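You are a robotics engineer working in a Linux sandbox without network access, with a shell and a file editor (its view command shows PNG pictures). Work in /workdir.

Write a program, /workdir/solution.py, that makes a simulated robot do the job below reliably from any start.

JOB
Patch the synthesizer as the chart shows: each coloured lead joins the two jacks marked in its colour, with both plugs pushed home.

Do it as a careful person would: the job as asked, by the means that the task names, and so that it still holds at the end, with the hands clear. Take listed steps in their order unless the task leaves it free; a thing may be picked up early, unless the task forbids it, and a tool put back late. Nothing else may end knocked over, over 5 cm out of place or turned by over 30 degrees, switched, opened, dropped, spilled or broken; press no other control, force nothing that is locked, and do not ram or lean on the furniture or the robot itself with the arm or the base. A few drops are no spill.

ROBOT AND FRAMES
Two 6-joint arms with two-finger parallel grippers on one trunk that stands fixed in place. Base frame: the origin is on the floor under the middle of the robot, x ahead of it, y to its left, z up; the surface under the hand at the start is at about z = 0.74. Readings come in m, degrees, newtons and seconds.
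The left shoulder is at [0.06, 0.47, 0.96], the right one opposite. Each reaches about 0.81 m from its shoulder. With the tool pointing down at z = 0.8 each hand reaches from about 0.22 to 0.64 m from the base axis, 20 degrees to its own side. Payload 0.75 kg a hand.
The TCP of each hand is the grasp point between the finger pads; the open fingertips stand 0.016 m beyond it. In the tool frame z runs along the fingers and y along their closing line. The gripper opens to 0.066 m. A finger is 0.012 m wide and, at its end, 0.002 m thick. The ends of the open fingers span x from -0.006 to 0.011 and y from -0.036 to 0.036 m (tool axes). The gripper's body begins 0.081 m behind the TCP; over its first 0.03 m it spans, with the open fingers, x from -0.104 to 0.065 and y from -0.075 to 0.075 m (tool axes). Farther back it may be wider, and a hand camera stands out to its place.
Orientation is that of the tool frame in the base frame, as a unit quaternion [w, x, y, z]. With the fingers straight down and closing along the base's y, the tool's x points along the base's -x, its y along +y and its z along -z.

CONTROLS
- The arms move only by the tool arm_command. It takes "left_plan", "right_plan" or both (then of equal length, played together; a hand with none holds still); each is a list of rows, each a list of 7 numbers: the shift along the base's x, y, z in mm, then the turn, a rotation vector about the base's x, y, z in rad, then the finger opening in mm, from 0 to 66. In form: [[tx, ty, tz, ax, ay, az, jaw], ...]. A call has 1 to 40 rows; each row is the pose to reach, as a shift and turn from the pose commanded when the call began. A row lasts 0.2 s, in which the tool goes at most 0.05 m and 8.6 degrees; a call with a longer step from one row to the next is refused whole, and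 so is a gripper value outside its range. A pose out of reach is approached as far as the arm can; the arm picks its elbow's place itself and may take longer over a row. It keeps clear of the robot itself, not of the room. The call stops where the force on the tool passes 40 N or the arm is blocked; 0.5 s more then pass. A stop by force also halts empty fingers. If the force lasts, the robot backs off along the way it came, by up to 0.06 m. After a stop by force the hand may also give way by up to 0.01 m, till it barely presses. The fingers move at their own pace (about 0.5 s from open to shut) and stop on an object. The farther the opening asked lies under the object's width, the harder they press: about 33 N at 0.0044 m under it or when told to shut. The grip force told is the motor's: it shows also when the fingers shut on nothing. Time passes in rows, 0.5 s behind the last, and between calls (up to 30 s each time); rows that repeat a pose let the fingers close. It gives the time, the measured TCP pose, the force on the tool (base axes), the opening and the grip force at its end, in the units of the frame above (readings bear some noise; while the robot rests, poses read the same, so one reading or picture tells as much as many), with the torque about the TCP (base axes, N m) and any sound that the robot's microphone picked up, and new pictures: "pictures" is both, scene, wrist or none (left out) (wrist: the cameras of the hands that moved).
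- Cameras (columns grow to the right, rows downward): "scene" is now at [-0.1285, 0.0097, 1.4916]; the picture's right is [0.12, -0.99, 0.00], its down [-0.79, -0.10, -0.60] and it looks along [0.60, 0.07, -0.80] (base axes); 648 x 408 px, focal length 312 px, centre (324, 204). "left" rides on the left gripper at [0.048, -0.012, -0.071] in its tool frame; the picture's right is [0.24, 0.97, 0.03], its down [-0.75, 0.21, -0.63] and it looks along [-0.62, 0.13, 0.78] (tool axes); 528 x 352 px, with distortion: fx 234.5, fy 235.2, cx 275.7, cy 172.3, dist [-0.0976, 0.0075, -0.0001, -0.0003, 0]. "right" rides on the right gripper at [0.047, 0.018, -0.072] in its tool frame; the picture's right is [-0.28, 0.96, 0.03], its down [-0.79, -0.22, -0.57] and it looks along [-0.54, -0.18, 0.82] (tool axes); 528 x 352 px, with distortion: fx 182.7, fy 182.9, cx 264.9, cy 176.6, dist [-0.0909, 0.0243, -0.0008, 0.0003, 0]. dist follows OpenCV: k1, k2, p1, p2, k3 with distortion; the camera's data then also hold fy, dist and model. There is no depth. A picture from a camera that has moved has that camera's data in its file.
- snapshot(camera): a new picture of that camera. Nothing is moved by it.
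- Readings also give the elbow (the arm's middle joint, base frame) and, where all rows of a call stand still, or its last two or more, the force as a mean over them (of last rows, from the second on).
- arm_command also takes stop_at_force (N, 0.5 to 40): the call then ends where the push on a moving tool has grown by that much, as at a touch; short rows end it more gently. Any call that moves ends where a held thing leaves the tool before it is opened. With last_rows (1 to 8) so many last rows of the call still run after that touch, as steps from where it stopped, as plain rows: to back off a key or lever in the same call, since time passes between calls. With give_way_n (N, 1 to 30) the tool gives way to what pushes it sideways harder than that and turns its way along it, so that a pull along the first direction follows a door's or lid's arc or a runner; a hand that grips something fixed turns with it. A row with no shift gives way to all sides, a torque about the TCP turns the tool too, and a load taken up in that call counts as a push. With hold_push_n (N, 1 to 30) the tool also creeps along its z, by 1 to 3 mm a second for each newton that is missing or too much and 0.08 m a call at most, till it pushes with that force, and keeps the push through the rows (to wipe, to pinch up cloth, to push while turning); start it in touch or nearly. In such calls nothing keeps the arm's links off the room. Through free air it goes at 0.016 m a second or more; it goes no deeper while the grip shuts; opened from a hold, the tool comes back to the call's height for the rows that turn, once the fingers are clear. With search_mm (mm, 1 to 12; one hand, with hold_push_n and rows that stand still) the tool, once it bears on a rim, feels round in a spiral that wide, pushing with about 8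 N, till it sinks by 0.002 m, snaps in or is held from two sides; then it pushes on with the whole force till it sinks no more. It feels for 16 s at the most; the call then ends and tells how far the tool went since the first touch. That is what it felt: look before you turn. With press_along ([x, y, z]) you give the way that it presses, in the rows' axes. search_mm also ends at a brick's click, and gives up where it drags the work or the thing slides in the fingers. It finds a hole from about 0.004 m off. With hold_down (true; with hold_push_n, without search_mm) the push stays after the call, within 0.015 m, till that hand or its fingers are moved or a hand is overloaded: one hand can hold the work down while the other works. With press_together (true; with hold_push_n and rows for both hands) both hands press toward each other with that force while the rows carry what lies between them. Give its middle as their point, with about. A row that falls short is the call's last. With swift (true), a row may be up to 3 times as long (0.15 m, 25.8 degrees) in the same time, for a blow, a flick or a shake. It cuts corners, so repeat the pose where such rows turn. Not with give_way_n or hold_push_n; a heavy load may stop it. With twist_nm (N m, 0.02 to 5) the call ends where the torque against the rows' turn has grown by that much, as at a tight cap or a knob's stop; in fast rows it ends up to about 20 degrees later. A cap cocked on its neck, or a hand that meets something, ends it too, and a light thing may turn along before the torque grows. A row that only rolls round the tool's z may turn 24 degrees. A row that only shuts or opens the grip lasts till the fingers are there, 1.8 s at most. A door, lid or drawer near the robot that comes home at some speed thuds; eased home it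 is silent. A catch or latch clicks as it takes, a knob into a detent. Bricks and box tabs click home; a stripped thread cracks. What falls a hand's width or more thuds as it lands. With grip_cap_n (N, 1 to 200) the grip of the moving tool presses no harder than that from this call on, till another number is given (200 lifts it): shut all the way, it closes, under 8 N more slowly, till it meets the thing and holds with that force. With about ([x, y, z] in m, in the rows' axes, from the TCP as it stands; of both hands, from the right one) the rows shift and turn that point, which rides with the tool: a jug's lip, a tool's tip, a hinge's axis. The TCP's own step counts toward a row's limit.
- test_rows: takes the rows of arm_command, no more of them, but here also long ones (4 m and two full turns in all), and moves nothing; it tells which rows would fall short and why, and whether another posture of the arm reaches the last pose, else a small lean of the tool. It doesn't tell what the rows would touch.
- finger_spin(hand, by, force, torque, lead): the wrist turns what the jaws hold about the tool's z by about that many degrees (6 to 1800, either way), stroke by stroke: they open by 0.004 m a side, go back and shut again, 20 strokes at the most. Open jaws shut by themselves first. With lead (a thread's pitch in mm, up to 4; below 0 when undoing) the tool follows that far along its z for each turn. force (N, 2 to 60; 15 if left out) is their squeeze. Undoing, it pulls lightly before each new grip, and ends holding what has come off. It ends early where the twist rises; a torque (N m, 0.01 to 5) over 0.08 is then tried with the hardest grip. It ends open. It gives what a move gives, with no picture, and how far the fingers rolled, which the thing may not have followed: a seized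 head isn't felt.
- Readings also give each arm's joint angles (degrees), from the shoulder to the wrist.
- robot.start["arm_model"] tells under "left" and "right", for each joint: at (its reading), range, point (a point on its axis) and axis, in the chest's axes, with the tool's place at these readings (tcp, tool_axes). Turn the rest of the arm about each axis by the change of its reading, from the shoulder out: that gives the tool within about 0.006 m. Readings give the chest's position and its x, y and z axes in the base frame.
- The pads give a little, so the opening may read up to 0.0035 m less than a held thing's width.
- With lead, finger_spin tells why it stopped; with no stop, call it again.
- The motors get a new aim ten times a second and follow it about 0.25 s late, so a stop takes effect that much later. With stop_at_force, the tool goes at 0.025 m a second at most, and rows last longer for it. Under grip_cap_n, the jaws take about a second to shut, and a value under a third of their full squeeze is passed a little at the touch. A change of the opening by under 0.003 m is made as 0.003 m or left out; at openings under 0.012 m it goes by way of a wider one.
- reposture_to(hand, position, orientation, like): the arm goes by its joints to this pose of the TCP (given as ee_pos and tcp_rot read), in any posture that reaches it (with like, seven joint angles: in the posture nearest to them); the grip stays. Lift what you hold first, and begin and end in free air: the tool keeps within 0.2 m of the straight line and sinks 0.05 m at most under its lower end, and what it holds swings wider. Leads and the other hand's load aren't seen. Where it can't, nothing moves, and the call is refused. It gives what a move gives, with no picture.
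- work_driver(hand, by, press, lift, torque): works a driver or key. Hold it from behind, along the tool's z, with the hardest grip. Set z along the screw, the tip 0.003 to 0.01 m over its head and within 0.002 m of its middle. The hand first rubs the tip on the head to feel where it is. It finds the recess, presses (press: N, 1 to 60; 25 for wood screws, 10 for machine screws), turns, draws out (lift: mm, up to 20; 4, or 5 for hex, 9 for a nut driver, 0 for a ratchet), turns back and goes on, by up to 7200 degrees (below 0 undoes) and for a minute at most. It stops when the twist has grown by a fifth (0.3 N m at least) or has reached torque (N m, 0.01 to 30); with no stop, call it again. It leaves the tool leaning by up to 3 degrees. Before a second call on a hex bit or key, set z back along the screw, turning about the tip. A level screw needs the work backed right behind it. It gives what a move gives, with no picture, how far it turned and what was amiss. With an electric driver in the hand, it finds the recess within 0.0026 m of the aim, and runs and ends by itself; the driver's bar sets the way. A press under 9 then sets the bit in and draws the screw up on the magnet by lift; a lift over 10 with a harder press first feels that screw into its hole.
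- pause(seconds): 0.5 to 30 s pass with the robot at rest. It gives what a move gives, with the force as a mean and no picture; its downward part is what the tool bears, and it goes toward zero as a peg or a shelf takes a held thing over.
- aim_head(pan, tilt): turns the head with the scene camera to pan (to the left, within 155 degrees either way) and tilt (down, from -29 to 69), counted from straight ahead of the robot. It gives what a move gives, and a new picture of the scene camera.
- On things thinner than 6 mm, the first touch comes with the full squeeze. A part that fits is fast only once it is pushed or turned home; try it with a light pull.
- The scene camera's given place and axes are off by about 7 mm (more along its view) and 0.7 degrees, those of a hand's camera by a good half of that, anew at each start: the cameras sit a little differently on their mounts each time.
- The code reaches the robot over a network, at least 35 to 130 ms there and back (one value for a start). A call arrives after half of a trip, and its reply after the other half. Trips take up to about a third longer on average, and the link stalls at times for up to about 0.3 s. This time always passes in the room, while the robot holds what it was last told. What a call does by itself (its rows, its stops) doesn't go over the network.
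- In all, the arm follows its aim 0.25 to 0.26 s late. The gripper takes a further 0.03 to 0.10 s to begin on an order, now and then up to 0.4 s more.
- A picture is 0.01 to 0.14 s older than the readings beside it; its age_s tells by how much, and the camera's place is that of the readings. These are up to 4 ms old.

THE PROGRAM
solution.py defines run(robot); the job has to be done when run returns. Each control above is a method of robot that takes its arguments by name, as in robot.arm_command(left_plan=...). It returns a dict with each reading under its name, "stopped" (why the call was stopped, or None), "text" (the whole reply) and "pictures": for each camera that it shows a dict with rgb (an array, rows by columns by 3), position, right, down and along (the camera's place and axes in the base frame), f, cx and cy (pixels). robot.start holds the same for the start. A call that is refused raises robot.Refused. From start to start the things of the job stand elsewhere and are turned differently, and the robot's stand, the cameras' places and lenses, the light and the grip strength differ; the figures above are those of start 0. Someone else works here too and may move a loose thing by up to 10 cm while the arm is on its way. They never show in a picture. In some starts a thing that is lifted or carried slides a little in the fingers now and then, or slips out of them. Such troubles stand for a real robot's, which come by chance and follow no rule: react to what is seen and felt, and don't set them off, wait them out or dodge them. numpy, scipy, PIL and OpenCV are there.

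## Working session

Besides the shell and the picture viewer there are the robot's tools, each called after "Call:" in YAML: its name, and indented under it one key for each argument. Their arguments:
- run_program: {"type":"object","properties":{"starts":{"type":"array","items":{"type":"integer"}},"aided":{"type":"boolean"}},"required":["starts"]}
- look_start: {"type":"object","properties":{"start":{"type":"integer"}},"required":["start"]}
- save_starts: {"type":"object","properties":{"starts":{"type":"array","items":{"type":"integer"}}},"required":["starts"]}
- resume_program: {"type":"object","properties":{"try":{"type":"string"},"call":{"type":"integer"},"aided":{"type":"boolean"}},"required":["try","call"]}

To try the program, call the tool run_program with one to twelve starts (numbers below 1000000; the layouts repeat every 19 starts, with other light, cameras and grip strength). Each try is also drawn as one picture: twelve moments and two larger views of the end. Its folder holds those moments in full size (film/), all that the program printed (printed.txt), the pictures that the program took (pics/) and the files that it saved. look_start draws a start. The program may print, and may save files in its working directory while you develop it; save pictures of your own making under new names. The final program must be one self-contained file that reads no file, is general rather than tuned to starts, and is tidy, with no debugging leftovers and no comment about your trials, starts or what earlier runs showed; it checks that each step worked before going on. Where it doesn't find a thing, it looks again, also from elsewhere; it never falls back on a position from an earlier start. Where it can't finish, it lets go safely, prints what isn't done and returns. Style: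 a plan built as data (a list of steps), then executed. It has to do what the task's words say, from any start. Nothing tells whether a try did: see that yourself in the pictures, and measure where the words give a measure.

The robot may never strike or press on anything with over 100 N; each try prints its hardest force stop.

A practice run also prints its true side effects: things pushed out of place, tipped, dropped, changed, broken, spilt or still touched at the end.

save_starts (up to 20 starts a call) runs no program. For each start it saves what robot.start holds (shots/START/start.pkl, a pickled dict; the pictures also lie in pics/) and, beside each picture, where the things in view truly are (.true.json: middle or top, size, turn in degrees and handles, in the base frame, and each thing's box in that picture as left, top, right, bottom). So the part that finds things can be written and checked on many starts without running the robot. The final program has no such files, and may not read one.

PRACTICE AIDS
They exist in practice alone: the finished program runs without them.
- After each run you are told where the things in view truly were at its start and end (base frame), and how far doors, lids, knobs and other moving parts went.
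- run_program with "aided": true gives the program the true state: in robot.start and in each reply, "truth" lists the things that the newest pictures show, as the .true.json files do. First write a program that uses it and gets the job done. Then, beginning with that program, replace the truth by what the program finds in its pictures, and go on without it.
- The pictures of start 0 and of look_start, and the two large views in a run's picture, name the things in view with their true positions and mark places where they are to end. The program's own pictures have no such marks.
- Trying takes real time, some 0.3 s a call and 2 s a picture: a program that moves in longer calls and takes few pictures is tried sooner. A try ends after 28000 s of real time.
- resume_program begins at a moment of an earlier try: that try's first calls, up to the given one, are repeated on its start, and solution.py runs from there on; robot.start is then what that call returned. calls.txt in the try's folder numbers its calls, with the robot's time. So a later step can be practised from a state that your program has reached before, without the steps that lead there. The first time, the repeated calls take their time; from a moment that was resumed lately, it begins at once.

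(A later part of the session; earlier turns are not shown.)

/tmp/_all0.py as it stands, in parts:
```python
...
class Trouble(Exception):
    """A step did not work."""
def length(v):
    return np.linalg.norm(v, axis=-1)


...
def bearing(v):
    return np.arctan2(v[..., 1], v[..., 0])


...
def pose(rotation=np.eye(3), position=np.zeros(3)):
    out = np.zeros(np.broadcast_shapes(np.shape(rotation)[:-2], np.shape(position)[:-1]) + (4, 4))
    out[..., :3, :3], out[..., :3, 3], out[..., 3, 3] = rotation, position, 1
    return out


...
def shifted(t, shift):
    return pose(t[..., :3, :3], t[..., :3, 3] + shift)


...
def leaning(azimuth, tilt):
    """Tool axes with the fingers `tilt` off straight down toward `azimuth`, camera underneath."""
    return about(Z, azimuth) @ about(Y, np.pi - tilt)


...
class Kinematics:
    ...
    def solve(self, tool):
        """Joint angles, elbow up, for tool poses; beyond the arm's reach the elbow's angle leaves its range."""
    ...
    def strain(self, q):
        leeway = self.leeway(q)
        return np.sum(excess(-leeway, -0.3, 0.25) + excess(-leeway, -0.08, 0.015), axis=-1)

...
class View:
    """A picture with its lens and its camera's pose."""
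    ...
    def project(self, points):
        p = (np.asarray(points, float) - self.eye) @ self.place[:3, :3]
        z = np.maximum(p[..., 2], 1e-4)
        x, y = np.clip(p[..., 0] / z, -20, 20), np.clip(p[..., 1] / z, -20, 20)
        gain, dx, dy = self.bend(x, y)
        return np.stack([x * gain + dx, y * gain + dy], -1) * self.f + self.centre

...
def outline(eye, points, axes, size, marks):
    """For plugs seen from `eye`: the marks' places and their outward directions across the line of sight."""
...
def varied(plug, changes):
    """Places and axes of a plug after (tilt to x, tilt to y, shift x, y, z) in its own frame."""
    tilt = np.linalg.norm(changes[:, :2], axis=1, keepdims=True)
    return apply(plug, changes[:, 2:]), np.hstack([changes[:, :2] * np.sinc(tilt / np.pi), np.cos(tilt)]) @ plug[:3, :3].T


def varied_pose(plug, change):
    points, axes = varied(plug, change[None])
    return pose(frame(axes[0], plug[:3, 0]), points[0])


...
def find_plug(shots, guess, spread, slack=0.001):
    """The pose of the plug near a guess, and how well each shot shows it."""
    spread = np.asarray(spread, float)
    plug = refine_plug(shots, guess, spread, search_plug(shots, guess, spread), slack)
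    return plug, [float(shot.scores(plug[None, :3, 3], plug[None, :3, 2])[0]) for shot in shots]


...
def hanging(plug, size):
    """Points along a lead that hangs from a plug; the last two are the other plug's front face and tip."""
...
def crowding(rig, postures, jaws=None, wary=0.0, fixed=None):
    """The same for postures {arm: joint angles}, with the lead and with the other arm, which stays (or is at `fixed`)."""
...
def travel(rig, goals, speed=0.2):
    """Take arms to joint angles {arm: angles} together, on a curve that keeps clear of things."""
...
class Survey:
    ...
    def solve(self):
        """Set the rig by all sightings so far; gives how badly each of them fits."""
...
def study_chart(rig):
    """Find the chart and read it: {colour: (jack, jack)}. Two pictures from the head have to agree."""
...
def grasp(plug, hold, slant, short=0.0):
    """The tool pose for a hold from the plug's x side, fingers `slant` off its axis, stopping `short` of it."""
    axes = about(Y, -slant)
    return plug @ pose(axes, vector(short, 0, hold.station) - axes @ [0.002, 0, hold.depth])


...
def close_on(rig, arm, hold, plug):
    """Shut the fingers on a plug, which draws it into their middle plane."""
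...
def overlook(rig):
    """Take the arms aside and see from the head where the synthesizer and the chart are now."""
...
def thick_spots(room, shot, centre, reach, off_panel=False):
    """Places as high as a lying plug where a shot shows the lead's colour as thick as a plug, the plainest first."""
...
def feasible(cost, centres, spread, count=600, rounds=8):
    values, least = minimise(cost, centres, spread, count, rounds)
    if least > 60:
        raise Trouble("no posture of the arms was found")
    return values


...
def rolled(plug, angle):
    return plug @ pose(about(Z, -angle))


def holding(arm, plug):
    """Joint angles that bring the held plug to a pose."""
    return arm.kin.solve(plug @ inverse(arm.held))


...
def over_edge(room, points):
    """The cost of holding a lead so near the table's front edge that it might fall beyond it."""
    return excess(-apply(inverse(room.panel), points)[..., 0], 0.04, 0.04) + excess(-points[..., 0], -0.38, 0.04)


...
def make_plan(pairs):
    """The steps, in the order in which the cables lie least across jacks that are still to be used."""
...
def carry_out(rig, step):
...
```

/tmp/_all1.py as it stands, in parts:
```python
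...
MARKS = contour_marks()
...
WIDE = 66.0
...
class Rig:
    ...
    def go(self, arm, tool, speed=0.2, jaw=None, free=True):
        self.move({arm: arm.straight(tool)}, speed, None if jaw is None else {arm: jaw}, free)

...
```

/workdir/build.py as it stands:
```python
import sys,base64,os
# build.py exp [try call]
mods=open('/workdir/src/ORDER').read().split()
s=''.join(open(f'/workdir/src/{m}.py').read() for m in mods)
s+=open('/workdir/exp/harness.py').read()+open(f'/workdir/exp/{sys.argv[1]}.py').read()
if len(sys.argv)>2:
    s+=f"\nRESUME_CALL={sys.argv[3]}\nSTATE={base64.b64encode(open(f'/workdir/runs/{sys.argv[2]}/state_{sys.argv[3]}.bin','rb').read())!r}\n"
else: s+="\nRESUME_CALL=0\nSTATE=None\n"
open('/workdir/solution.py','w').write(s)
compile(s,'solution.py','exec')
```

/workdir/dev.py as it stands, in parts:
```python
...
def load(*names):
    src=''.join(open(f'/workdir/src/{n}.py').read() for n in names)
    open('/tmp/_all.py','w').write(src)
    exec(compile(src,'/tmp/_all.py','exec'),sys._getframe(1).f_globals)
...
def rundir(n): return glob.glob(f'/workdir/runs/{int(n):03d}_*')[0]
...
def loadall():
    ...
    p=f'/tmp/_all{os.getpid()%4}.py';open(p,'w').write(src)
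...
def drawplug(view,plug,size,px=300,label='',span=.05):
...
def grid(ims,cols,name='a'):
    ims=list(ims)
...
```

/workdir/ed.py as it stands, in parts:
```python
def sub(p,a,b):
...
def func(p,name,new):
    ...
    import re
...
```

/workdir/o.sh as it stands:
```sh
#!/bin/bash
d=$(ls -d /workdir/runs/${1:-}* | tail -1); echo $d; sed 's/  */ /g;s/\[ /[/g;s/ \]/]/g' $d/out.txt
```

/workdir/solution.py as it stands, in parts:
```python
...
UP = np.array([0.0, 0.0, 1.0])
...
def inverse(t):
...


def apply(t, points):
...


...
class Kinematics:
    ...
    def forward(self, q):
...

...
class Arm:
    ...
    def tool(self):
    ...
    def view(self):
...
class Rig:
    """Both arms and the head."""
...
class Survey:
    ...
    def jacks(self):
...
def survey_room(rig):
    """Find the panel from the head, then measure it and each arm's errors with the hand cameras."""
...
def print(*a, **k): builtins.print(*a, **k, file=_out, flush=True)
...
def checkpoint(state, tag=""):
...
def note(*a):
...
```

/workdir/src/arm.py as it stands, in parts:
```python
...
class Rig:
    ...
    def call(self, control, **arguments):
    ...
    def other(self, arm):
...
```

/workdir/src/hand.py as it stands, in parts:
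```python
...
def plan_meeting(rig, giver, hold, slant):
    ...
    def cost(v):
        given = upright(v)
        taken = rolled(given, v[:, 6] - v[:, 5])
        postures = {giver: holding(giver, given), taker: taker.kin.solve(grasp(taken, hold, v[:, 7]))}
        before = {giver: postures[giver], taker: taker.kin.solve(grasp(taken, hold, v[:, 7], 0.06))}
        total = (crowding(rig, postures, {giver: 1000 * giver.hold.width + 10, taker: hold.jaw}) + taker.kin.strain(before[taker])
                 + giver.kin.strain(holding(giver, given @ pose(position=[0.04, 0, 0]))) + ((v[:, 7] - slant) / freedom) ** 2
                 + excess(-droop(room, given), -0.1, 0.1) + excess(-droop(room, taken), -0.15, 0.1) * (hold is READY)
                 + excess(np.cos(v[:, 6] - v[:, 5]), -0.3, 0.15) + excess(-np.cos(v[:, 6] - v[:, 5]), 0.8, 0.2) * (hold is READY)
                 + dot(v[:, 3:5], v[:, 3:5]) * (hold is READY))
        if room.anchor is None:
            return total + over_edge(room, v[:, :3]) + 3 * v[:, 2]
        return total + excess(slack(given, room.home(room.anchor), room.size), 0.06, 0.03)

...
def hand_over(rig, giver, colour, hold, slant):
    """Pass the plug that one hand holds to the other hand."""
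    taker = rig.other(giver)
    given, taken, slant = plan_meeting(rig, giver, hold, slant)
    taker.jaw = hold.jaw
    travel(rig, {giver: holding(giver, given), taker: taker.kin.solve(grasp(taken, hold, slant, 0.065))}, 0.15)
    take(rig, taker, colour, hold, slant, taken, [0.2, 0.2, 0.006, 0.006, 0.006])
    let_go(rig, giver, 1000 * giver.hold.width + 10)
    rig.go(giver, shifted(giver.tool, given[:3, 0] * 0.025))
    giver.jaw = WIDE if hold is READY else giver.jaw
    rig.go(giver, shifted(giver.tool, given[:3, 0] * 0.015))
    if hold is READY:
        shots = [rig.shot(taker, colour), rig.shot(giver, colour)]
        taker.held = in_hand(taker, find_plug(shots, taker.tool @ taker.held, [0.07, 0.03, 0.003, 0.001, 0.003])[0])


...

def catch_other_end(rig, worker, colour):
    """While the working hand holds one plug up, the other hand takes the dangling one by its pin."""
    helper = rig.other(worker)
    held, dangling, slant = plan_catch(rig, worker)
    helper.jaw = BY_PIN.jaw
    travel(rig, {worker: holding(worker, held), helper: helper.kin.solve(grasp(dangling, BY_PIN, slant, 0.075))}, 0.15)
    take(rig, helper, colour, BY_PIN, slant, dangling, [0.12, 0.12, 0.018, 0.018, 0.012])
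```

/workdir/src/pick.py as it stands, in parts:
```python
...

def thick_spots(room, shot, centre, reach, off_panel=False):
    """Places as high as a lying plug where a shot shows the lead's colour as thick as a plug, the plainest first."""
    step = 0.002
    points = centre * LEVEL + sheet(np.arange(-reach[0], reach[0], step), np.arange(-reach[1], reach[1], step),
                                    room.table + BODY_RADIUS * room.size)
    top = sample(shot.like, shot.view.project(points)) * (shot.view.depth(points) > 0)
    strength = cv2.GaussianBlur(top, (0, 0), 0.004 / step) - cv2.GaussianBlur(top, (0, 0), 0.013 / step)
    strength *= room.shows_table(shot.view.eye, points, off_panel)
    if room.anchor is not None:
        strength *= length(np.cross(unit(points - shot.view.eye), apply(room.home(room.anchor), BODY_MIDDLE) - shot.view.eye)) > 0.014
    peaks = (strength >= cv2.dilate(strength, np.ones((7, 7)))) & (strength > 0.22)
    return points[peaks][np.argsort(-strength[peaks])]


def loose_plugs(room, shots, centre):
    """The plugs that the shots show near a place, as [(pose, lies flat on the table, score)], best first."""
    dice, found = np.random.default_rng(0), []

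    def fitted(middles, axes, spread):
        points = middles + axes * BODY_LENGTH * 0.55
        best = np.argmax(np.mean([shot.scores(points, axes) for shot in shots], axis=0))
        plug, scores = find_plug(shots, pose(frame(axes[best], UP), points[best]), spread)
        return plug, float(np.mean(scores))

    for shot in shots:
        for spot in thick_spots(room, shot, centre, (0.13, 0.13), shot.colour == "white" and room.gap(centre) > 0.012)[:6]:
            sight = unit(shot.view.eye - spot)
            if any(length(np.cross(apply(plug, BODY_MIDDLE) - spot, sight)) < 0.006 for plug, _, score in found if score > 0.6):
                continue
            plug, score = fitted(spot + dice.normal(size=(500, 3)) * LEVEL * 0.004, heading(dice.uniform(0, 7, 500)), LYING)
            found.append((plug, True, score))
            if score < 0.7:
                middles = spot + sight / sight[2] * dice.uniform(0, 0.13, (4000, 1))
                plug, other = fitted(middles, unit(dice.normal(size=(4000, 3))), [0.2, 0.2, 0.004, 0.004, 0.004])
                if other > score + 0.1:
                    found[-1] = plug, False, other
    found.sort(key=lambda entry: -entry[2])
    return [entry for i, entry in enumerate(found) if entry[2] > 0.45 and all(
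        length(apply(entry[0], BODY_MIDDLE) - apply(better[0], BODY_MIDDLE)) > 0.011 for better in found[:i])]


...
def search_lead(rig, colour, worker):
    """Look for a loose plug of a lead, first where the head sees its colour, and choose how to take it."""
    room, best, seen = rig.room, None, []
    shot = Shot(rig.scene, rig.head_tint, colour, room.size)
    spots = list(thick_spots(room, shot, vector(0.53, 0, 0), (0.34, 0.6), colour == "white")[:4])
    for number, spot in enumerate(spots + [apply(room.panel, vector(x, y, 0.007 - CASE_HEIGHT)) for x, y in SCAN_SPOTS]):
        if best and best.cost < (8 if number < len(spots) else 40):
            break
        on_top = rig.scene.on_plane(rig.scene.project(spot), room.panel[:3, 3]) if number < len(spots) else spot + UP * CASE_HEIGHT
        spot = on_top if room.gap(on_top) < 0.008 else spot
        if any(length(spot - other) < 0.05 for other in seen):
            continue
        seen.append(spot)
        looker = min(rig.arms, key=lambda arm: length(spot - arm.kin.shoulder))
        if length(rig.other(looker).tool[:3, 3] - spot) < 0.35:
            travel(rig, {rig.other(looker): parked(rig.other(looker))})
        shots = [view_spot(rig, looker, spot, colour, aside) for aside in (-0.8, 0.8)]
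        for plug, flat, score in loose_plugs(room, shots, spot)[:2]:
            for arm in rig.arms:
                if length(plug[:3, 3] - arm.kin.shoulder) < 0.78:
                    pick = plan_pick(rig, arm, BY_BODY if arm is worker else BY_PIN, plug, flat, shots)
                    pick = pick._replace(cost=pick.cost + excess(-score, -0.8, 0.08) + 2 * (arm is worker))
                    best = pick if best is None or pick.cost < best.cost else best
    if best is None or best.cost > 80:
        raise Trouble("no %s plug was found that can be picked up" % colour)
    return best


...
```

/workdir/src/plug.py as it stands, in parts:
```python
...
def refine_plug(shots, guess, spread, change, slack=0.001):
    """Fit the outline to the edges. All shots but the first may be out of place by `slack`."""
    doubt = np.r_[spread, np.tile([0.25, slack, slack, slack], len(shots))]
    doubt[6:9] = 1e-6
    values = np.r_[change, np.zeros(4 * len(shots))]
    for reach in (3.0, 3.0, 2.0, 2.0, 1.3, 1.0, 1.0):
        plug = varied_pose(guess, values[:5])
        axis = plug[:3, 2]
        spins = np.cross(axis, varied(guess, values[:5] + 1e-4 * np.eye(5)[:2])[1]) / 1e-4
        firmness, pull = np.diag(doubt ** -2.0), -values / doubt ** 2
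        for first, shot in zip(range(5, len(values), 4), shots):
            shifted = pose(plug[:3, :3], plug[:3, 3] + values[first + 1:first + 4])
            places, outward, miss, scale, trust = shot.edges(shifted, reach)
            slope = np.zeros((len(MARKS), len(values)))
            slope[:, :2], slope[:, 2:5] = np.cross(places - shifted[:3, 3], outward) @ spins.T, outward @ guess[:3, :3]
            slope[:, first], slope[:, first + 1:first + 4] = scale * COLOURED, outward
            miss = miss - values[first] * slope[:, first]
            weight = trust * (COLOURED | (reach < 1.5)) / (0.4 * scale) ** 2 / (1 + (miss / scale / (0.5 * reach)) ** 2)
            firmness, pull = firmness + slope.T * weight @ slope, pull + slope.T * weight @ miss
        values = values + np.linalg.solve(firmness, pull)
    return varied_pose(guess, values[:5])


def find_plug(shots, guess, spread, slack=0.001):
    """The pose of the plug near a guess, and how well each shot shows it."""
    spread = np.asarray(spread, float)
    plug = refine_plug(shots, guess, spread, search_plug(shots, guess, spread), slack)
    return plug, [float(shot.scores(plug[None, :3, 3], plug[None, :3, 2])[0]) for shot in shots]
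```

```bash
cd /workdir && python - <<'E'
from ed import *
sub('pick','''    strength = cv2.GaussianBlur(top''','''    top = cv2.morphologyEx(top, cv2.MORPH_TOPHAT, np.ones((18, 18)))
    strength = cv2.GaussianBlur(top''')
E
cat > exp/full.py <<'E'
import sys, time
def _f(x, k=1, n=1):
    return " ".join(("%%.%df" % n) % v for v in np.ravel(x) * k)
def _caller(d=2):
    f = sys._getframe(d)
    while f.f_code.co_name in ("feasible", "w", "<lambda>", "<genexpr>", "go", "reach", "<listcomp>"): f = f.f_back
    return f.f_code.co_name
def _wrap(owner, name, after):
    d = owner if isinstance(owner, dict) else None
    f = d[name] if d else getattr(owner, name)
    def w(*a, **k):
        t0 = time.process_time(); r = f(*a, **k); after(_caller(), r, time.process_time() - t0, *a, **k); return r
    if d: d[name] = w
    else: setattr(owner, name, w)
VIEWS, FITS, G = {}, [], globals()
def _seen(who, v, dt, rig, arm=None):
    v.picture["n"] = PROXY.n
    VIEWS[PROXY.n] = dict(who=who if who != "shot" else _caller(4), cam=arm.hand if arm else "scene", place=v.place, tool=arm.tool if arm else None, jaw=arm.opening if arm else 0, colour=NOW[0],
                          picture={**v.picture, "rgb": cv2.imencode(".jpg", v.rgb, [cv2.IMWRITE_JPEG_QUALITY, 96, cv2.IMWRITE_JPEG_SAMPLING_FACTOR, cv2.IMWRITE_JPEG_SAMPLING_FACTOR_444])[1]})
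def _fit(who, r, dt, shots, guess, spread, *a, **k):
    FITS.append(dict(who=who, n=[s.view.picture["n"] for s in shots], colour=shots[0].colour, guess=guess, spread=spread, plug=r[0], scores=r[1]))
    d = inverse(guess) @ r[0]
    if who != "fitted": note("  fit", who, _f(r[1], 1, 2), "d", _f(d[:3, 3], 1e3), "tilt", _f(d[:2, 2], 57.3))
def _min(who, r, dt, *a, **k):
    if who not in ("plan_seating", "find_chart", "search_plug"): note("  opt", who, "%.1f" % r[1], _f(r[0], 1, 2) if len(r[0]) < 12 else "", "cpu %.1f" % dt)
def _move(who, r, dt, rig, paths, *a, **k):
    note("  mv", who, *["%s %s e %s F %s o %.1f" % (m.hand[0], _f(m.tool[:3, 3], 1e3, 0), _f((m.tool - m.kin.forward(p[-1]))[:3, 3], 1e3), _f(rig.reply[m.hand + "_force"], 1, 0), m.opening * 1e3) for m, p in paths.items()])
def _held(arm): return "held %s phi %.1f" % (_f(arm.held[:3, 3], 1e3), np.degrees(np.arctan2(arm.held[0, 2], arm.held[2, 2])))
NOW = [None]
_wrap(Rig, "look", _seen); _wrap(Rig, "look_round", _seen); _wrap(G, "find_plug", _fit); _wrap(G, "minimise", _min); _wrap(Rig, "move", _move)
_wrap(Rig, "grip", lambda who, r, dt, rig, arm, jaw: note("  grip", arm.hand[0], jaw, "%.1f" % (arm.opening * 1e3), "F", _f(rig.reply[arm.hand + "_force"], 1, 0)))
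_wrap(G, "close_on", lambda who, r, dt, rig, arm, *a: note("  closed", _held(arm)))
_wrap(G, "sight_panel", lambda who, r, dt, v, panel, *a: note("  rings", who, r and len(r[1])))
_wrap(G, "take_aim", lambda who, r, dt, rig, arm, *a: note("  aim", _held(arm), "fix", _f(apply(r, arm.tool[:3, 3]) - arm.tool[:3, 3], 1e3)))
_wrap(G, "loose_plugs", lambda who, r, dt, *a: note("  loose", [(_f(p[:3, 3], 1e3, 0), fl, round(s, 2)) for p, fl, s in r]))
_wrap(G, "press", lambda who, r, dt, rig, arm, tool, jack, *a: note(" PRESS", a, rig.snapped, _f((arm.tool @ arm.held)[:3, 3] - rig.room.jacks[jack], 1e3)))
def _announce(name):
    f = G[name]
    def w(rig, *a, **k):
        note(name.upper(), *[getattr(x, "hand", x) for x in a if isinstance(x, (str, int, Arm))]); return f(rig, *a, **k)
    G[name] = w
for _n in ("pick_up", "hand_over", "catch_other_end", "plug_in", "recover"): _announce(_n)
_advance = advance
def advance(rig, step, *a):
    NOW[0] = step.colour
    for arm in rig.arms: arm.picture = {**arm.picture, "rgb": arm.picture["rgb"] * 0}
    rig.head_picture = {**rig.head_picture, "rgb": rig.head_picture["rgb"] * 0}; rig.reply = {**rig.reply, "pictures": None}
    checkpoint((rig, PLAN)); return _advance(rig, step, *a)
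def main(robot, state):
    global PLAN
    try:
        if state: rig, PLAN = state
        else:
            rig = Rig(robot); survey_room(rig); PLAN = make_plan(study_chart(rig))
        for step in PLAN[:LEADS]:
            if not carry_out(rig, step): print("GAVE UP", step.colour); break
        else: overlook(rig)
        print("SEATED", len(rig.room.seated))
    finally:
        pickle.dump((VIEWS, FITS), open("views.pkl", "wb"))
E
python - <<'E'
from ed import *
sub('./build','''open('/workdir/solution.py','w')''','''s+="LEADS=%s\\n"%os.environ.get('LEADS',9)
open('/workdir/solution.py','w')''')
E
LEADS=2 python build.py full
```

```text
(no output)
```

Call:
run_program:
  starts: [0]

```text
start 0: the program ran to its end; ended at 205 s after 141 calls; force stops 0; side effects: patch red b is still touched; picture: runs/019_start0/film.png
truly, at the start (base frame, m): red patch lead middle [0.455, -0.305, 0.743]; red plug middle [0.41, -0.213, 0.747], turned 5.0 degrees; red plug middle [0.47, -0.182, 0.747], turned 179.0 degrees; orange patch lead middle [0.455, 0.467, 0.743]; orange plug middle [0.398, 0.38, 0.747], turned -9.0 degrees; orange plug middle [0.447, 0.344, 0.747], turned 147.0 degrees; yellow patch lead middle [0.321, 0.441, 0.743]; yellow plug middle [0.33, 0.324, 0.747], turned -169.0 degrees; yellow plug middle [0.383, 0.348, 0.747], turned -158.0 degrees; green patch lead middle [0.613, 0.449, 0.743]; green plug middle [0.578, 0.348, 0.747], turned 162.0 degrees; green plug middle [0.593, 0.337, 0.747], turned 15.0 degrees; teal patch lead middle [0.677, 0.425, 0.743]; teal plug middle [0.637, 0.321, 0.747], turned 75.0 degrees; teal plug middle [0.688, 0.31, 0.747], turned 171.0 degrees; blue patch lead middle [0.501,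 -0.273, 0.745]
truly, at the end (base frame, m): red patch lead middle [0.478, 0.089, 1.033]; red plug middle [0.469, 0.091, 0.848], turned 71.0 degrees; red plug middle [0.462, 0.118, 1.113], turned 17.0 degrees; orange patch lead middle [0.455, 0.467, 0.743]; orange plug middle [0.398, 0.38, 0.747], turned -9.0 degrees; orange plug middle [0.447, 0.344, 0.747], turned 147.0 degrees; yellow patch lead middle [0.321, 0.441, 0.743]; yellow plug middle [0.33, 0.324, 0.747], turned -169.0 degrees; yellow plug middle [0.383, 0.348, 0.747], turned -158.0 degrees; green patch lead middle [0.613, 0.449, 0.743]; green plug middle [0.578, 0.348, 0.747], turned 162.0 degrees; green plug middle [0.593, 0.337, 0.747], turned 15.0 degrees; teal patch lead middle [0.677, 0.425, 0.743]; teal plug middle [0.637, 0.321, 0.747], turned 75.0 degrees; teal plug middle [0.688, 0.31, 0.747], turned 171.0 degrees; blue patch lead middle [0.57, -0.273, 0.746]
```

```bash
cd /workdir; ./o.sh | grep -v "survey_room\|rings add\|grip . 66" | cut -c1-200 | head -120
```

```text
/workdir/runs/019_start0
CHECKPOINT 74 
[74 t=97] PICK_UP red left
[75 t=100] mv travel l 371 420 1121 e 0.7 0.1 1.4 F 2 0 3 o 65.9 r 371 -420 1118 e 1.5 -0.1 -2.5 F -4 -1 -5 o 65.9
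[76 t=100] rings overlook 24
[76 t=100] opt view_spot 0.0 -0.18 -0.12 0.62 0.11 cpu 0.0
[77 t=105] mv travel r 460 -164 854 e 1.0 0.2 0.6 F -7 -6 0 o 65.9
[78 t=105] opt view_spot 0.0 0.30 0.22 0.61 0.11 cpu 0.0
[79 t=107] mv travel r 497 -217 850 e 0.9 -0.3 1.8 F -4 -0 1 o 65.9
[80 t=107] loose [('412 -203 744', True, 0.86), ('472 -170 744', True, 0.83)]
[80 t=107] opt plan_pick 0.4 1.40 0.00 -0.00 0.00 0.00 cpu 0.1
[80 t=107] opt plan_pick 0.3 1.39 -0.00 -0.00 0.00 0.00 cpu 0.1
[81 t=113] mv travel r 469 -155 800 e -1.1 -0.2 -0.2 F -2 -1 2 o 44.2
[82 t=114] mv pick_up r 471 -153 786 e 0.2 0.7 0.8 F 1 2 2 o 44.2
[83 t=114] fit pick_up 0.73 d 0.3 0.7 -0.6 tilt -0.7 -0.0
[84 t=116] mv pick_up r 472 -155 770 e 0.7 -0.6 0.4 F -7 -6 2 o 44.2
[85 t=116] fit pick_up 0.74 d 0.2 0.1 -0.1 tilt -0.4 -0.1
[86 t=117] mv pick_up r 472 -154 768 e 0.7 0.1 0.7 F -8 -5 2 o 16.0
[87 t=119] mv pick_up r 473 -154 758 e 2.0 0.5 3.1 F 0 0 4 o 16.0
[88 t=120] grip r 0 4.8 F -2 -2 2
[88 t=120] closed held -18.7 -0.0 9.7 phi 79.2
[89 t=122] mv pick_up r 472 -154 801 e -0.8 0.3 -2.3 F 0 0 -5 o 4.8
CHECKPOINT 89 
[89 t=122] HAND_OVER right red
[89 t=122] opt plan_meeting 4.0 0.45 0.16 1.12 -0.04 0.17 1.32 -0.54 0.40 cpu 0.2
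[89 t=122] opt travel 0.2 cpu 0.6
[90 t=129] mv travel r 446 141 1105 e -0.3 -0.6 1.5 F -9 -11 -1 o 4.8 l 400 191 1151 e -0.1 0.7 -0.8 F -6 5 -6 o 28.2
[91 t=130] mv take l 413 183 1149 e 0.8 0.1 -0.1 F -8 6 -7 o 28.2
[92 t=130] fit take 0.83 d 2.0 0.7 -3.8 tilt 0.8 -0.9
[93 t=132] mv take l 436 171 1150 e -0.6 0.2 0.0 F -9 6 -7 o 28.2
[94 t=132] fit take 0.82 d -0.3 0.1 -0.0 tilt 3.2 -0.4
[95 t=134] mv take l 457 159 1148 e 0.3 0.5 0.9 F -10 6 -8 o 28.2
[96 t=135] grip l 0 12.5 F -4 2 0
[96 t=135] closed held 8.7 0.0 25.0 phi 23.1
[97 t=136] grip r 16.0 15.7 F -10 -11 -2
[98 t=138] mv hand_over r 440 118 1105 e -0.5 0.8 -1.8 F 10 11 1 o 15.7
[99 t=139] mv hand_over r 437 104 1105 e 0.5 0.3 -2.0 F 9 11 1 o 65.6
[101 t=139] fit hand_over 0.77 0.24 d -3.1 -0.2 -0.8 tilt -4.4 -0.6
CHECKPOINT 101 
[101 t=139] CATCH_OTHER_END left red
[101 t=139] opt plan_catch 0.9 0.45 0.15 1.12 0.25 -0.13 -0.95 1.34 1.22 cpu 0.2
[101 t=139] opt travel 0.4 cpu 0.6
[102 t=144] mv travel l 446 150 1143 e 1.2 -0.3 -2.0 F -5 4 -4 o 12.2 r 405 25 829 e -0.0 0.3 0.5 F 1 1 4 o 37.8
[103 t=146] mv take r 410 49 831 e -0.5 0.6 2.2 F -5 -6 3 o 37.8
[104 t=146] fit take 0.64 d -52.3 -39.3 -11.2 tilt -2.4 4.0
[106 t=147] fit take 0.79 d -1.5 -9.7 -5.3 tilt -2.0 -2.4
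[108 t=148] fit take 0.77 d -0.5 -2.0 -2.4 tilt -1.7 -0.6
[109 t=152] mv take r 480 118 846 e 0.0 -0.7 2.5 F -7 -8 5 o 37.8
[110 t=152] fit take 0.76 d 4.5 5.7 -4.6 tilt 9.5 2.0
[112 t=153] fit take 0.76 d 3.3 0.1 2.0 tilt 3.5 0.1
[114 t=154] fit take 0.72 d 1.2 0.1 -0.3 tilt 3.7 0.4
[115 t=158] mv take r 475 127 853 e -0.7 -0.9 1.7 F -10 -10 3 o 37.8
[116 t=159] grip r 0 10.6 F -9 -9 3
[117 t=160] grip r 38.0 37.8 F -4 -5 3
TROUBLE the right hand missed the plug
[117 t=160] RECOVER
[118 t=162] mv recover r 468 104 896 e -0.7 0.9 -3.6 F 10 9 -4 o 37.8
CHECKPOINT 118 
[118 t=162] CATCH_OTHER_END left red
[118 t=162] opt plan_catch 0.4 0.46 0.14 1.13 0.30 -0.37 -1.24 1.36 1.22 cpu 0.2
[118 t=162] opt travel 0.2 cpu 0.6
[119 t=166] mv travel l 450 135 1155 e -0.6 0.4 0.7 F -6 7 -5 o 12.2 r 396 19 832 e -0.8 -0.4 0.0 F 1 1 3 o 37.8
[120 t=167] mv take r 402 44 833 e -0.1 -0.0 0.4 F -6 -6 4 o 37.8
[121 t=167] fit take 0.76 d -24.7 -44.5 -27.5 tilt 7.4 7.4
[123 t=169] fit take 0.29 d 2.9 -13.8 2.0 tilt 1.2 -1.5
TROUBLE the right hand does not see the red plug
[123 t=169] RECOVER
[124 t=171] mv recover r 395 15 871 e -1.2 -1.2 -1.6 F 6 6 -5 o 37.8
CHECKPOINT 124 
[124 t=171] CATCH_OTHER_END left red
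[124 t=171] opt plan_catch 0.7 0.45 0.13 1.12 0.17 -0.25 -1.36 0.63 1.26 cpu 0.2
[124 t=171] opt travel 0.4 cpu 0.6
[125 t=180] mv travel l 445 127 1143 e -0.1 -0.1 0.1 F -8 8 -7 o 12.2 r 339 47 826 e 0.6 -0.5 0.5 F 1 0 3 o 37.8
[126 t=181] mv take r 359 62 827 e 0.2 -0.2 0.9 F -3 -6 4 o 37.8
[127 t=181] fit take 0.61 d -45.3 -27.9 -10.9 tilt -2.4 2.6
[129 t=182] fit take 0.62 d -0.3 -0.1 0.2 tilt -1.0 -0.2
[130 t=185] mv take r 435 84 836 e -0.4 0.4 1.0 F -6 -6 4 o 37.8
[131 t=185] fit take 0.73 d -8.4 -0.8 -7.6 tilt 9.5 1.4
[133 t=186] fit take 0.74 d -1.0 -0.2 -1.0 tilt 1.5 0.2
[134 t=189] mv take r 459 99 848 e -0.2 -0.4 1.2 F -6 -9 3 o 37.8
[135 t=190] grip r 0 9.9 F -6 -8 3
[136 t=191] grip r 38.0 37.8 F -6 -8 3
TROUBLE the right hand missed the plug
[136 t=191] RECOVER
[137 t=193] mv recover r 437 83 888 e -0.4 0.4 -2.8 F 6 8 -5 o 37.8
CHECKPOINT 137 
[137 t=193] CATCH_OTHER_END left red
[137 t=193] opt plan_catch 0.5 0.46 0.13 1.11 0.21 -0.32 -1.41 1.36 1.21 cpu 0.2
[137 t=193] opt travel 0.3 cpu 0.6
[138 t=201] mv travel l 451 125 1135 e 1.0 0.5 -3.3 F 7 -6 3 o 12.2 r 394 13 819 e 0.5 -0.1 -0.3 F -3 -4 5 o 37.8
[139 t=203] mv take r 398 37 820 e -0.2 -0.4 -0.0 F -5 -6 4 o 37.8
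[140 t=203] fit take 0.26 d -21.9 -55.9 -17.4 tilt 1.7 4.7
TROUBLE the right hand does not see the red plug
[140 t=203] RECOVER
[141 t=205] mv recover r 392 10 860 e -0.4 0.3 0.2 F 4 6 -5 o 37.8
GAVE UP red
SEATED 0
```

```bash
cd /workdir && cat > vw.py <<'E'
from dev import *; loadall()
# vw.py cols scale run:n,n,a-b ...   views with fits drawn (scale 'z' = zoom on the fits)
cols,s=int(sys.argv[1]),sys.argv[2];ims=[]
for spec in sys.argv[3:]:
    run,ns=spec.split(':');d=rundir(run) if run.isdigit() else '/workdir/runs/%03d_start%s'%(int(run.split('_')[0]),run.split('_')[1])
    V,F=pickle.load(open(d+'/views.pkl','rb'))
    for t in ns.split(','):
        if t=='last': sel=[max(V)]
        elif t[0].isdigit(): a,b=(t.split('-')*2)[:2];sel=[n for n in V if int(a)<=n<=int(b)]
        else: sel=[n for n in V if V[n]['who']==t]
        for n in sel:
            e=V[n];v=View({**e['picture'],'rgb':cv2.imdecode(e['picture']['rgb'],1)},e['place']);fs=[f for f in F if n in f['n']]
            lab='%s:%d %s %s '%(run,n,e['cam'][0],e['who'][:9])+' '.join('%.2f'%f['scores'][f['n'].index(n)] for f in fs[-4:])
            if s=='z':
                if fs: ims.append(drawplug(v,fs[-1]['plug'],1.0,256,lab))
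                continue
            im=v.rgb;k=float(s);flip=im.shape[0]==352
            if flip: M=np.array([[-k,0,527*k],[0,-k,351*k]])
            else: c=v.project([.5,.06,.79]);M=np.array([[1.6*k,0,k*(264-1.6*c[0])],[0,1.6*k,k*(176-1.6*c[1])]])
            im=cv2.warpAffine(im,M,(int(528*k),int(352*k)),flags=cv2.INTER_CUBIC)
            for f in fs:
                P=outline(v.eye,f['plug'][None,:3,3],f['plug'][None,:3,2],1.0,MARKS)[0][0]
                for q in v.project(P)@M[:,:2].T+M[:,2]: cv2.circle(im,tuple(int(x) for x in q),0,(0,255,255),-1)
            cv2.putText(im,lab,(4,13),0,.42,(255,255,0),1);ims.append(im)
grid(ims,cols)
E
python vw.py 4 .75 19:78,80,83,85,92,94,100,101,104,108,110,114,121,123,129,133
```

```text
(no output)
```

View /workdir/v/a.png

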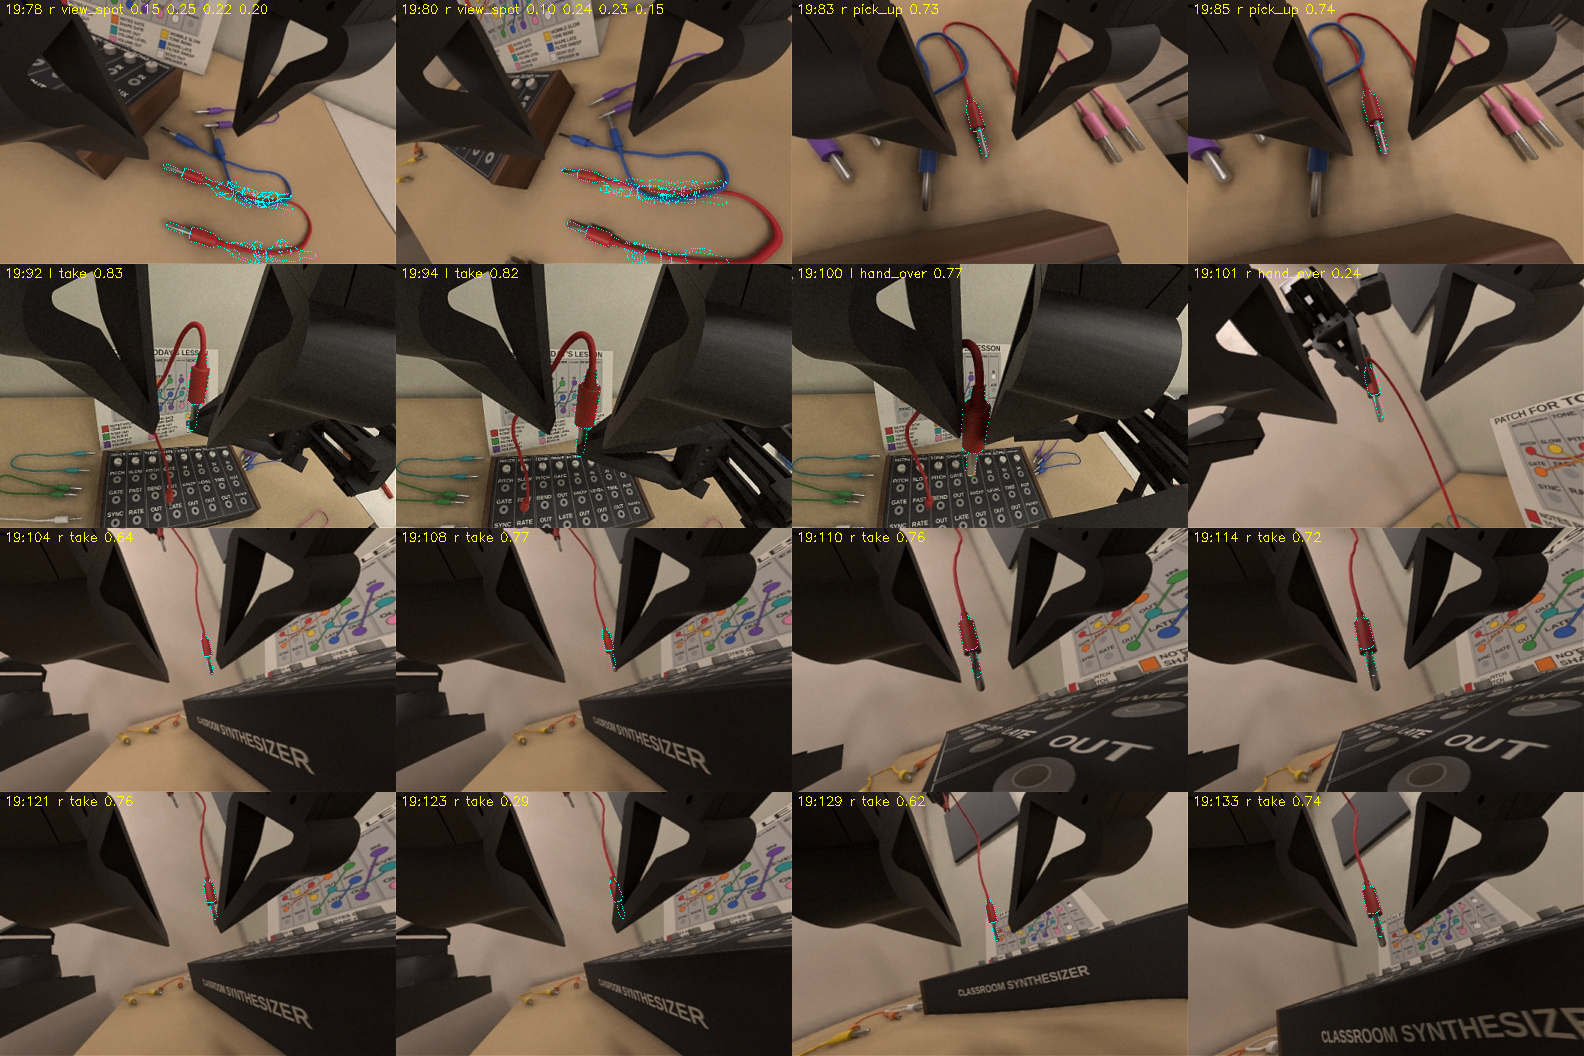

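```bash
cd /workdir && python - <<'E'
from ed import *
func('hand','take','''
def see_plug(rig, arm, colour, shots, guess, spread, slack):
    """Add a new shot to the earlier ones, and fit the plug to them all."""
    shots.insert(0, rig.shot(arm, colour))
    plug, scores = find_plug(shots, guess, spread, slack)
    if scores[0] < 0.4:
        raise Trouble("the %s hand does not see the %s plug" % (arm.hand, colour))
    return plug


def take(rig, arm, hold, slant, plug):
    rig.go(arm, grasp(plug, hold, slant, 0.015), grasp(plug, hold, slant), speed=0.04)
    close_on(rig, arm, hold, plug)
''')
func('hand','plan_catch','''
def plan_catch(rig, arm, plug):
    """How an arm best takes a dangling plug by its pin: the plug's pose rolled to suit, and the slant."""
    def cost(v):
        near, far = (arm.kin.solve(grasp(rolled(plug, v[:, 0]), BY_PIN, v[:, 1], short)) for short in (0, 0.07))
        return crowding(rig, {arm: near}, {arm: BY_PIN.jaw}) + arm.kin.strain(far) + ((v[:, 1] - PIN_SLANT) / 0.2) ** 2 + v[:, 0] ** 2

    roll, slant = feasible(cost, [0, PIN_SLANT], [0.5, 0.15], 150, 5)
    return rolled(plug, roll), slant


def side_view(rig, arm, plug, hold, slant, short, fixed=None):
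    """Joint angles from which an arm sees a plug from another side than it will take it from."""
    rolls = np.array([-0.6, -0.45, -0.3, 0.3, 0.45, 0.6])
    postures = arm.kin.solve(grasp(rolled(plug, rolls), hold, slant, short))
    return postures[np.argmin(crowding(rig, {arm: postures}, wary=0.01, fixed=fixed) - 4 * np.abs(rolls))]
''')
func('hand','catch_other_end','''
def catch_other_end(rig, worker, colour):
    """While the working hand holds one plug up, the other hand takes the dangling one by its pin."""
    helper, shots = rig.other(worker), []
    place = hanging(worker.tool @ worker.held, rig.room.size)[-2]
    plug, slant = plan_catch(rig, helper, pose(leaning(bearing(place - helper.kin.shoulder), 0), place))
    helper.jaw = WIDE
    travel(rig, {helper: side_view(rig, helper, shifted(plug, UP * 0.07), BY_PIN, 0.9, 0.08)})
    plug = see_plug(rig, helper, colour, shots, plug, [0.15, 0.15, 0.025, 0.025, 0.015], 0.004)
    for short in (0.05, 0.025):
        plug, slant = plan_catch(rig, helper, plug)
        travel(rig, {helper: helper.kin.solve(grasp(plug, BY_PIN, slant, short))}, 0.1)
        plug = see_plug(rig, helper, colour, shots, plug, [0.15, 0.15, 0.008, 0.008, 0.006], 0.004)
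    for _ in range(10):
        rig.call("pause", seconds=0.5)
        before, plug = plug, see_plug(rig, helper, colour, shots[1:], plug, [0.05, 0.05, 0.004, 0.004, 0.002], 0.004)
        if length(plug[:3, 3] - before[:3, 3]) < 0.0015:
            break
    helper.jaw = BY_PIN.jaw
    take(rig, helper, BY_PIN, slant, plug)
''')
sub('hand','''    taker.jaw = hold.jaw
    travel(rig, {giver: holding(giver, given), taker: taker.kin.solve(grasp(taken, hold, slant, 0.065))}, 0.15)
    take(rig, taker, colour, hold, slant, taken, [0.2, 0.2, 0.006, 0.006, 0.006])
''','''    taker.jaw, shots, offering = hold.jaw + 16, [], holding(giver, given)
    travel(rig, {giver: offering, taker: side_view(rig, taker, taken, hold, slant, 0.06, offering)}, 0.15)
    rig.call("pause", seconds=0.5)
    plug = see_plug(rig, taker, colour, shots, taken, [0.2, 0.2, 0.007, 0.007, 0.007], 0.001)
    taker.jaw = hold.jaw
    rig.go(taker, grasp(plug, hold, slant, 0.05), grasp(plug, hold, slant, 0.025))
    take(rig, taker, hold, slant, see_plug(rig, taker, colour, shots, plug, [0.1, 0.1, 0.004, 0.004, 0.004], 0.001))
''')
sub('hand','''            return total + over_edge(room, v[:, :3]) + 3 * v[:, 2]
''','''            return total + over_edge(room, v[:, :3]) + ((hanging(given, room.size)[:, -1, 2] - room.panel[2, 3] - 0.09) / 0.02) ** 2
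''')
sub('pick','def thick_spots(room, shot, centre, reach, off_panel=False):','def thick_spots(room, shot, centre, reach, least, off_panel):')
sub('pick','(strength > 0.22)','(strength > least)')
sub('pick','(0.13, 0.13), shot','(0.13, 0.13), 0.33, shot')
sub('pick','(0.34, 0.6), col','(0.34, 0.6), 0.22, col')
func('plug','search_plug','''
def search_plug(shots, guess, spread):
    """The change to a guessed plug pose that best matches the shots; `spread` is the guess's doubt."""
    dice = np.random.default_rng(0)
    changes = dice.normal(size=(5000 if max(spread[2:]) > 0.01 else 1200, 5)) * spread * 1.3
    step = np.minimum(spread, [0.15, 0.15, 0.004, 0.004, 0.004])
    for shrink in (1.0, 0.6, 0.35, 0.2, 0.0):
        merit = np.mean([shot.scores(*varied(guess, changes)) for shot in shots], axis=0)
        best = changes[np.argsort(0.008 * np.sum((changes / spread) ** 2, axis=1) - merit)[:20]]
        changes = np.vstack([best, np.repeat(best, 14, axis=0) + dice.normal(size=(280, 5)) * step * shrink])
    return best[0]
''')
sub('plug','''search_plug(shots, guess, spread), slack)''','''search_plug(shots[:1] if slack > 0.002 else shots, guess, spread), slack)''')
sub('plug','''    values = np.r_[change, np.zeros(4 * len(shots))]
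''','''    values = np.r_[change, np.zeros(4 * len(shots))]
    plug, shifts = varied_pose(guess, change), np.random.default_rng(0).normal(size=(200, 3)) * 1.5
    for first, shot in zip(range(10, len(values), 4), shots[1:]):
        merit = shot.scores(plug[:3, 3] + shifts * slack, np.tile(plug[:3, 2], (len(shifts), 1))) - 0.015 * dot(shifts, shifts)
        values[first:first + 3] = shifts[np.argmax(merit)] * slack
''')
E
LEADS=2 python build.py full 019_start0 74
```

```text
(no output)
```

Call:
resume_program:
  try: "019_start0"
  call: 74

```text
start 0: the program ran to its end; ended at 208 s after 71 calls; force stops 0; side effects: patch red b is still touched; picture: runs/020_start0/film.png
truly, at the start (base frame, m): red patch lead middle [0.455, -0.305, 0.743]; red plug middle [0.41, -0.213, 0.747], turned 5.0 degrees; red plug middle [0.47, -0.182, 0.747], turned 179.0 degrees; orange patch lead middle [0.455, 0.467, 0.743]; orange plug middle [0.398, 0.38, 0.747], turned -9.0 degrees; orange plug middle [0.447, 0.344, 0.747], turned 147.0 degrees; yellow patch lead middle [0.321, 0.441, 0.743]; yellow plug middle [0.33, 0.324, 0.747], turned -169.0 degrees; yellow plug middle [0.383, 0.348, 0.747], turned -158.0 degrees; green patch lead middle [0.613, 0.449, 0.743]; green plug middle [0.578, 0.348, 0.747], turned 162.0 degrees; green plug middle [0.593, 0.337, 0.747], turned 15.0 degrees; teal patch lead middle [0.677, 0.425, 0.743]; teal plug middle [0.637, 0.321, 0.747], turned 75.0 degrees; teal plug middle [0.688, 0.31, 0.747], turned 171.0 degrees; blue patch lead middle [0.501, -0.273, 0.745]
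truly, at the end (base frame, m): red patch lead middle [0.474, 0.17, 1.098]; red plug middle [0.47, 0.161, 0.913], turned 136.0 degrees; red plug middle [0.433, 0.156, 1.176], turned 66.0 degrees; orange patch lead middle [0.455, 0.467, 0.743]; orange plug middle [0.398, 0.38, 0.747], turned -9.0 degrees; orange plug middle [0.447, 0.344, 0.747], turned 147.0 degrees; yellow patch lead middle [0.321, 0.441, 0.743]; yellow plug middle [0.33, 0.324, 0.747], turned -169.0 degrees; yellow plug middle [0.383, 0.348, 0.747], turned -158.0 degrees; green patch lead middle [0.613, 0.449, 0.743]; green plug middle [0.578, 0.348, 0.747], turned 162.0 degrees; green plug middle [0.593, 0.337, 0.747], turned 15.0 degrees; teal patch lead middle [0.677, 0.425, 0.743]; teal plug middle [0.637, 0.321, 0.747], turned 75.0 degrees; teal plug middle [0.688, 0.31, 0.747], turned 171.0 degrees; blue patch lead middle [0.557, -0.262, 0.746]
```

```bash
cd /workdir; ./o.sh | grep -v "survey_room\|rings add\|CHECKP\|mv travel\|mv hand_over\|opt view\|opt travel" | cut -c1-160 | head -150
```

```text
/workdir/runs/020_start0
[74 t=0] PICK_UP red left
[76 t=98] rings overlook 24
[80 t=105] loose [('412 -203 745', True, 0.83), ('471 -170 745', True, 0.82)]
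[80 t=105] opt plan_pick 0.4 1.40 0.00 0.00 0.00 -0.00 cpu 0.1
[80 t=105] opt plan_pick 0.3 1.39 -0.00 0.00 0.00 -0.00 cpu 0.1
[82 t=112] mv pick_up r 470 -153 786 e -0.4 0.9 1.2 F 1 0 2 o 44.2
[83 t=112] fit pick_up 0.73 d 0.3 1.1 -0.9 tilt -0.9 0.8
[84 t=113] mv pick_up r 473 -155 770 e 1.4 -0.0 0.7 F -7 -5 1 o 44.2
[85 t=113] fit pick_up 0.73 d 0.0 0.0 0.1 tilt -0.1 -0.1
[86 t=115] mv pick_up r 472 -155 768 e 0.6 0.0 1.1 F -6 -5 2 o 16.0
[87 t=116] mv pick_up r 473 -154 759 e 2.0 0.1 3.4 F 0 1 2 o 16.0
[88 t=117] grip r 0 4.8 F -4 -3 2
[88 t=117] closed held -18.2 -0.0 9.9 phi 79.2
[89 t=119] mv pick_up r 475 -153 804 e 2.6 1.3 1.0 F 7 4 -3 o 4.8
[89 t=119] HAND_OVER right red
[89 t=119] opt plan_meeting 3.9 0.43 0.16 1.17 -0.03 0.11 1.28 -0.58 0.40 cpu 0.2
[92 t=128] fit see_plug 0.78 d 1.8 2.5 -2.9 tilt -0.9 -0.9
[94 t=131] fit see_plug 0.80 0.71 d -0.1 -1.5 -0.1 tilt 0.8 0.4
[95 t=133] mv take l 428 168 1199 e 0.6 0.7 -0.2 F -9 6 -9 o 28.2
[96 t=134] grip l 0 12.5 F -8 6 -3
[96 t=134] closed held 8.2 0.0 23.8 phi 23.2
[97 t=135] grip r 16.0 15.7 F -3 -4 -1
[101 t=138] fit hand_over 0.75 0.29 d -1.2 -0.1 0.3 tilt 3.4 -1.0
[101 t=138] CATCH_OTHER_END left red
[101 t=138] opt plan_catch 22.4 0.14 1.35 cpu 0.0
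[103 t=142] fit see_plug 0.81 d 0.8 1.9 -9.8 tilt -1.3 -0.0
[103 t=142] opt plan_catch 11.9 0.01 1.34 cpu 0.0
[105 t=149] fit see_plug 0.76 0.00 d -3.4 11.1 -4.6 tilt 3.6 3.0
[105 t=149] opt plan_catch 9.6 0.01 1.40 cpu 0.0
[107 t=151] fit see_plug 0.74 0.60 0.00 d -1.0 -1.5 -1.5 tilt 0.7 0.1
[109 t=152] fit see_plug 0.73 0.57 0.00 d -0.1 -0.1 -0.1 tilt -0.0 0.1
[110 t=154] mv take r 463 167 901 e -0.5 -0.3 1.9 F -7 -12 3 o 37.8
[111 t=155] grip r 0 9.6 F -6 -11 4
[112 t=156] grip r 38.0 37.8 F -4 -4 2
TROUBLE the right hand missed the plug
[112 t=156] RECOVER
[112 t=156] CATCH_OTHER_END left red
[112 t=156] opt plan_catch 22.5 -0.14 1.35 cpu 0.0
[114 t=159] fit see_plug 0.82 d 11.1 8.2 -8.9 tilt -0.0 3.9
[114 t=159] opt plan_catch 2.1 0.31 1.30 cpu 0.0
[116 t=163] fit see_plug 0.77 0.26 d -8.6 -0.5 -3.7 tilt 2.6 -0.9
[116 t=163] opt plan_catch 8.0 -0.01 1.38 cpu 0.0
[118 t=164] fit see_plug 0.74 0.73 0.15 d -2.7 -0.2 -2.6 tilt 0.4 -0.0
[120 t=166] fit see_plug 0.73 0.73 0.14 d -0.3 -0.1 -0.2 tilt 0.3 -0.1
[121 t=168] mv take r 464 167 901 e -0.6 0.0 1.7 F -6 -10 4 o 37.8
[122 t=169] grip r 0 9.3 F -6 -9 3
[123 t=170] grip r 38.0 38.1 F -6 -10 4
TROUBLE the right hand missed the plug
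[123 t=170] RECOVER
[123 t=170] CATCH_OTHER_END left red
[123 t=170] opt plan_catch 22.8 -0.14 1.35 cpu 0.0
[125 t=173] fit see_plug 0.81 d 12.2 8.7 -9.5 tilt 0.2 3.8
[125 t=173] opt plan_catch 1.8 -0.07 1.30 cpu 0.0
[127 t=179] fit see_plug 0.78 0.16 d -9.4 1.4 -3.3 tilt 1.7 -1.3
[127 t=179] opt plan_catch 8.3 0.36 1.38 cpu 0.0
[129 t=188] fit see_plug 0.73 0.25 0.15 d -3.4 2.0 -2.8 tilt 0.3 -0.1
[131 t=190] fit see_plug 0.71 0.27 0.16 d 0.5 -0.1 0.2 tilt -0.2 -0.1
[132 t=191] mv take r 463 168 900 e -0.9 -0.1 0.9 F -7 -11 3 o 38.1
[133 t=192] grip r 0 9.0 F -6 -10 4
[134 t=194] grip r 38.0 37.8 F -6 -10 4
TROUBLE the right hand missed the plug
[134 t=194] RECOVER
[134 t=194] CATCH_OTHER_END left red
[134 t=194] opt plan_catch 22.7 -0.14 1.35 cpu 0.0
[136 t=197] fit see_plug 0.83 d 10.6 8.9 -8.9 tilt 0.5 3.7
[136 t=197] opt plan_catch 2.3 0.32 1.31 cpu 0.0
[138 t=201] fit see_plug 0.78 0.30 d -7.3 -0.5 -4.0 tilt 2.6 -0.8
[138 t=201] opt plan_catch 6.8 -0.01 1.38 cpu 0.0
[140 t=202] fit see_plug 0.71 0.70 0.12 d -3.6 -0.8 -3.7 tilt 0.8 -0.0
[142 t=204] fit see_plug 0.71 0.73 0.13 d -0.1 0.3 0.4 tilt -0.0 0.0
[143 t=206] mv take r 464 167 901 e -0.7 -0.7 0.7 F -6 -11 4 o 37.8
[144 t=207] grip r 0 9.3 F -3 -7 5
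[145 t=208] grip r 38.0 38.4 F -5 -9 4
TROUBLE the right hand missed the plug
[145 t=208] RECOVER
GAVE UP red
SEATED 0
```

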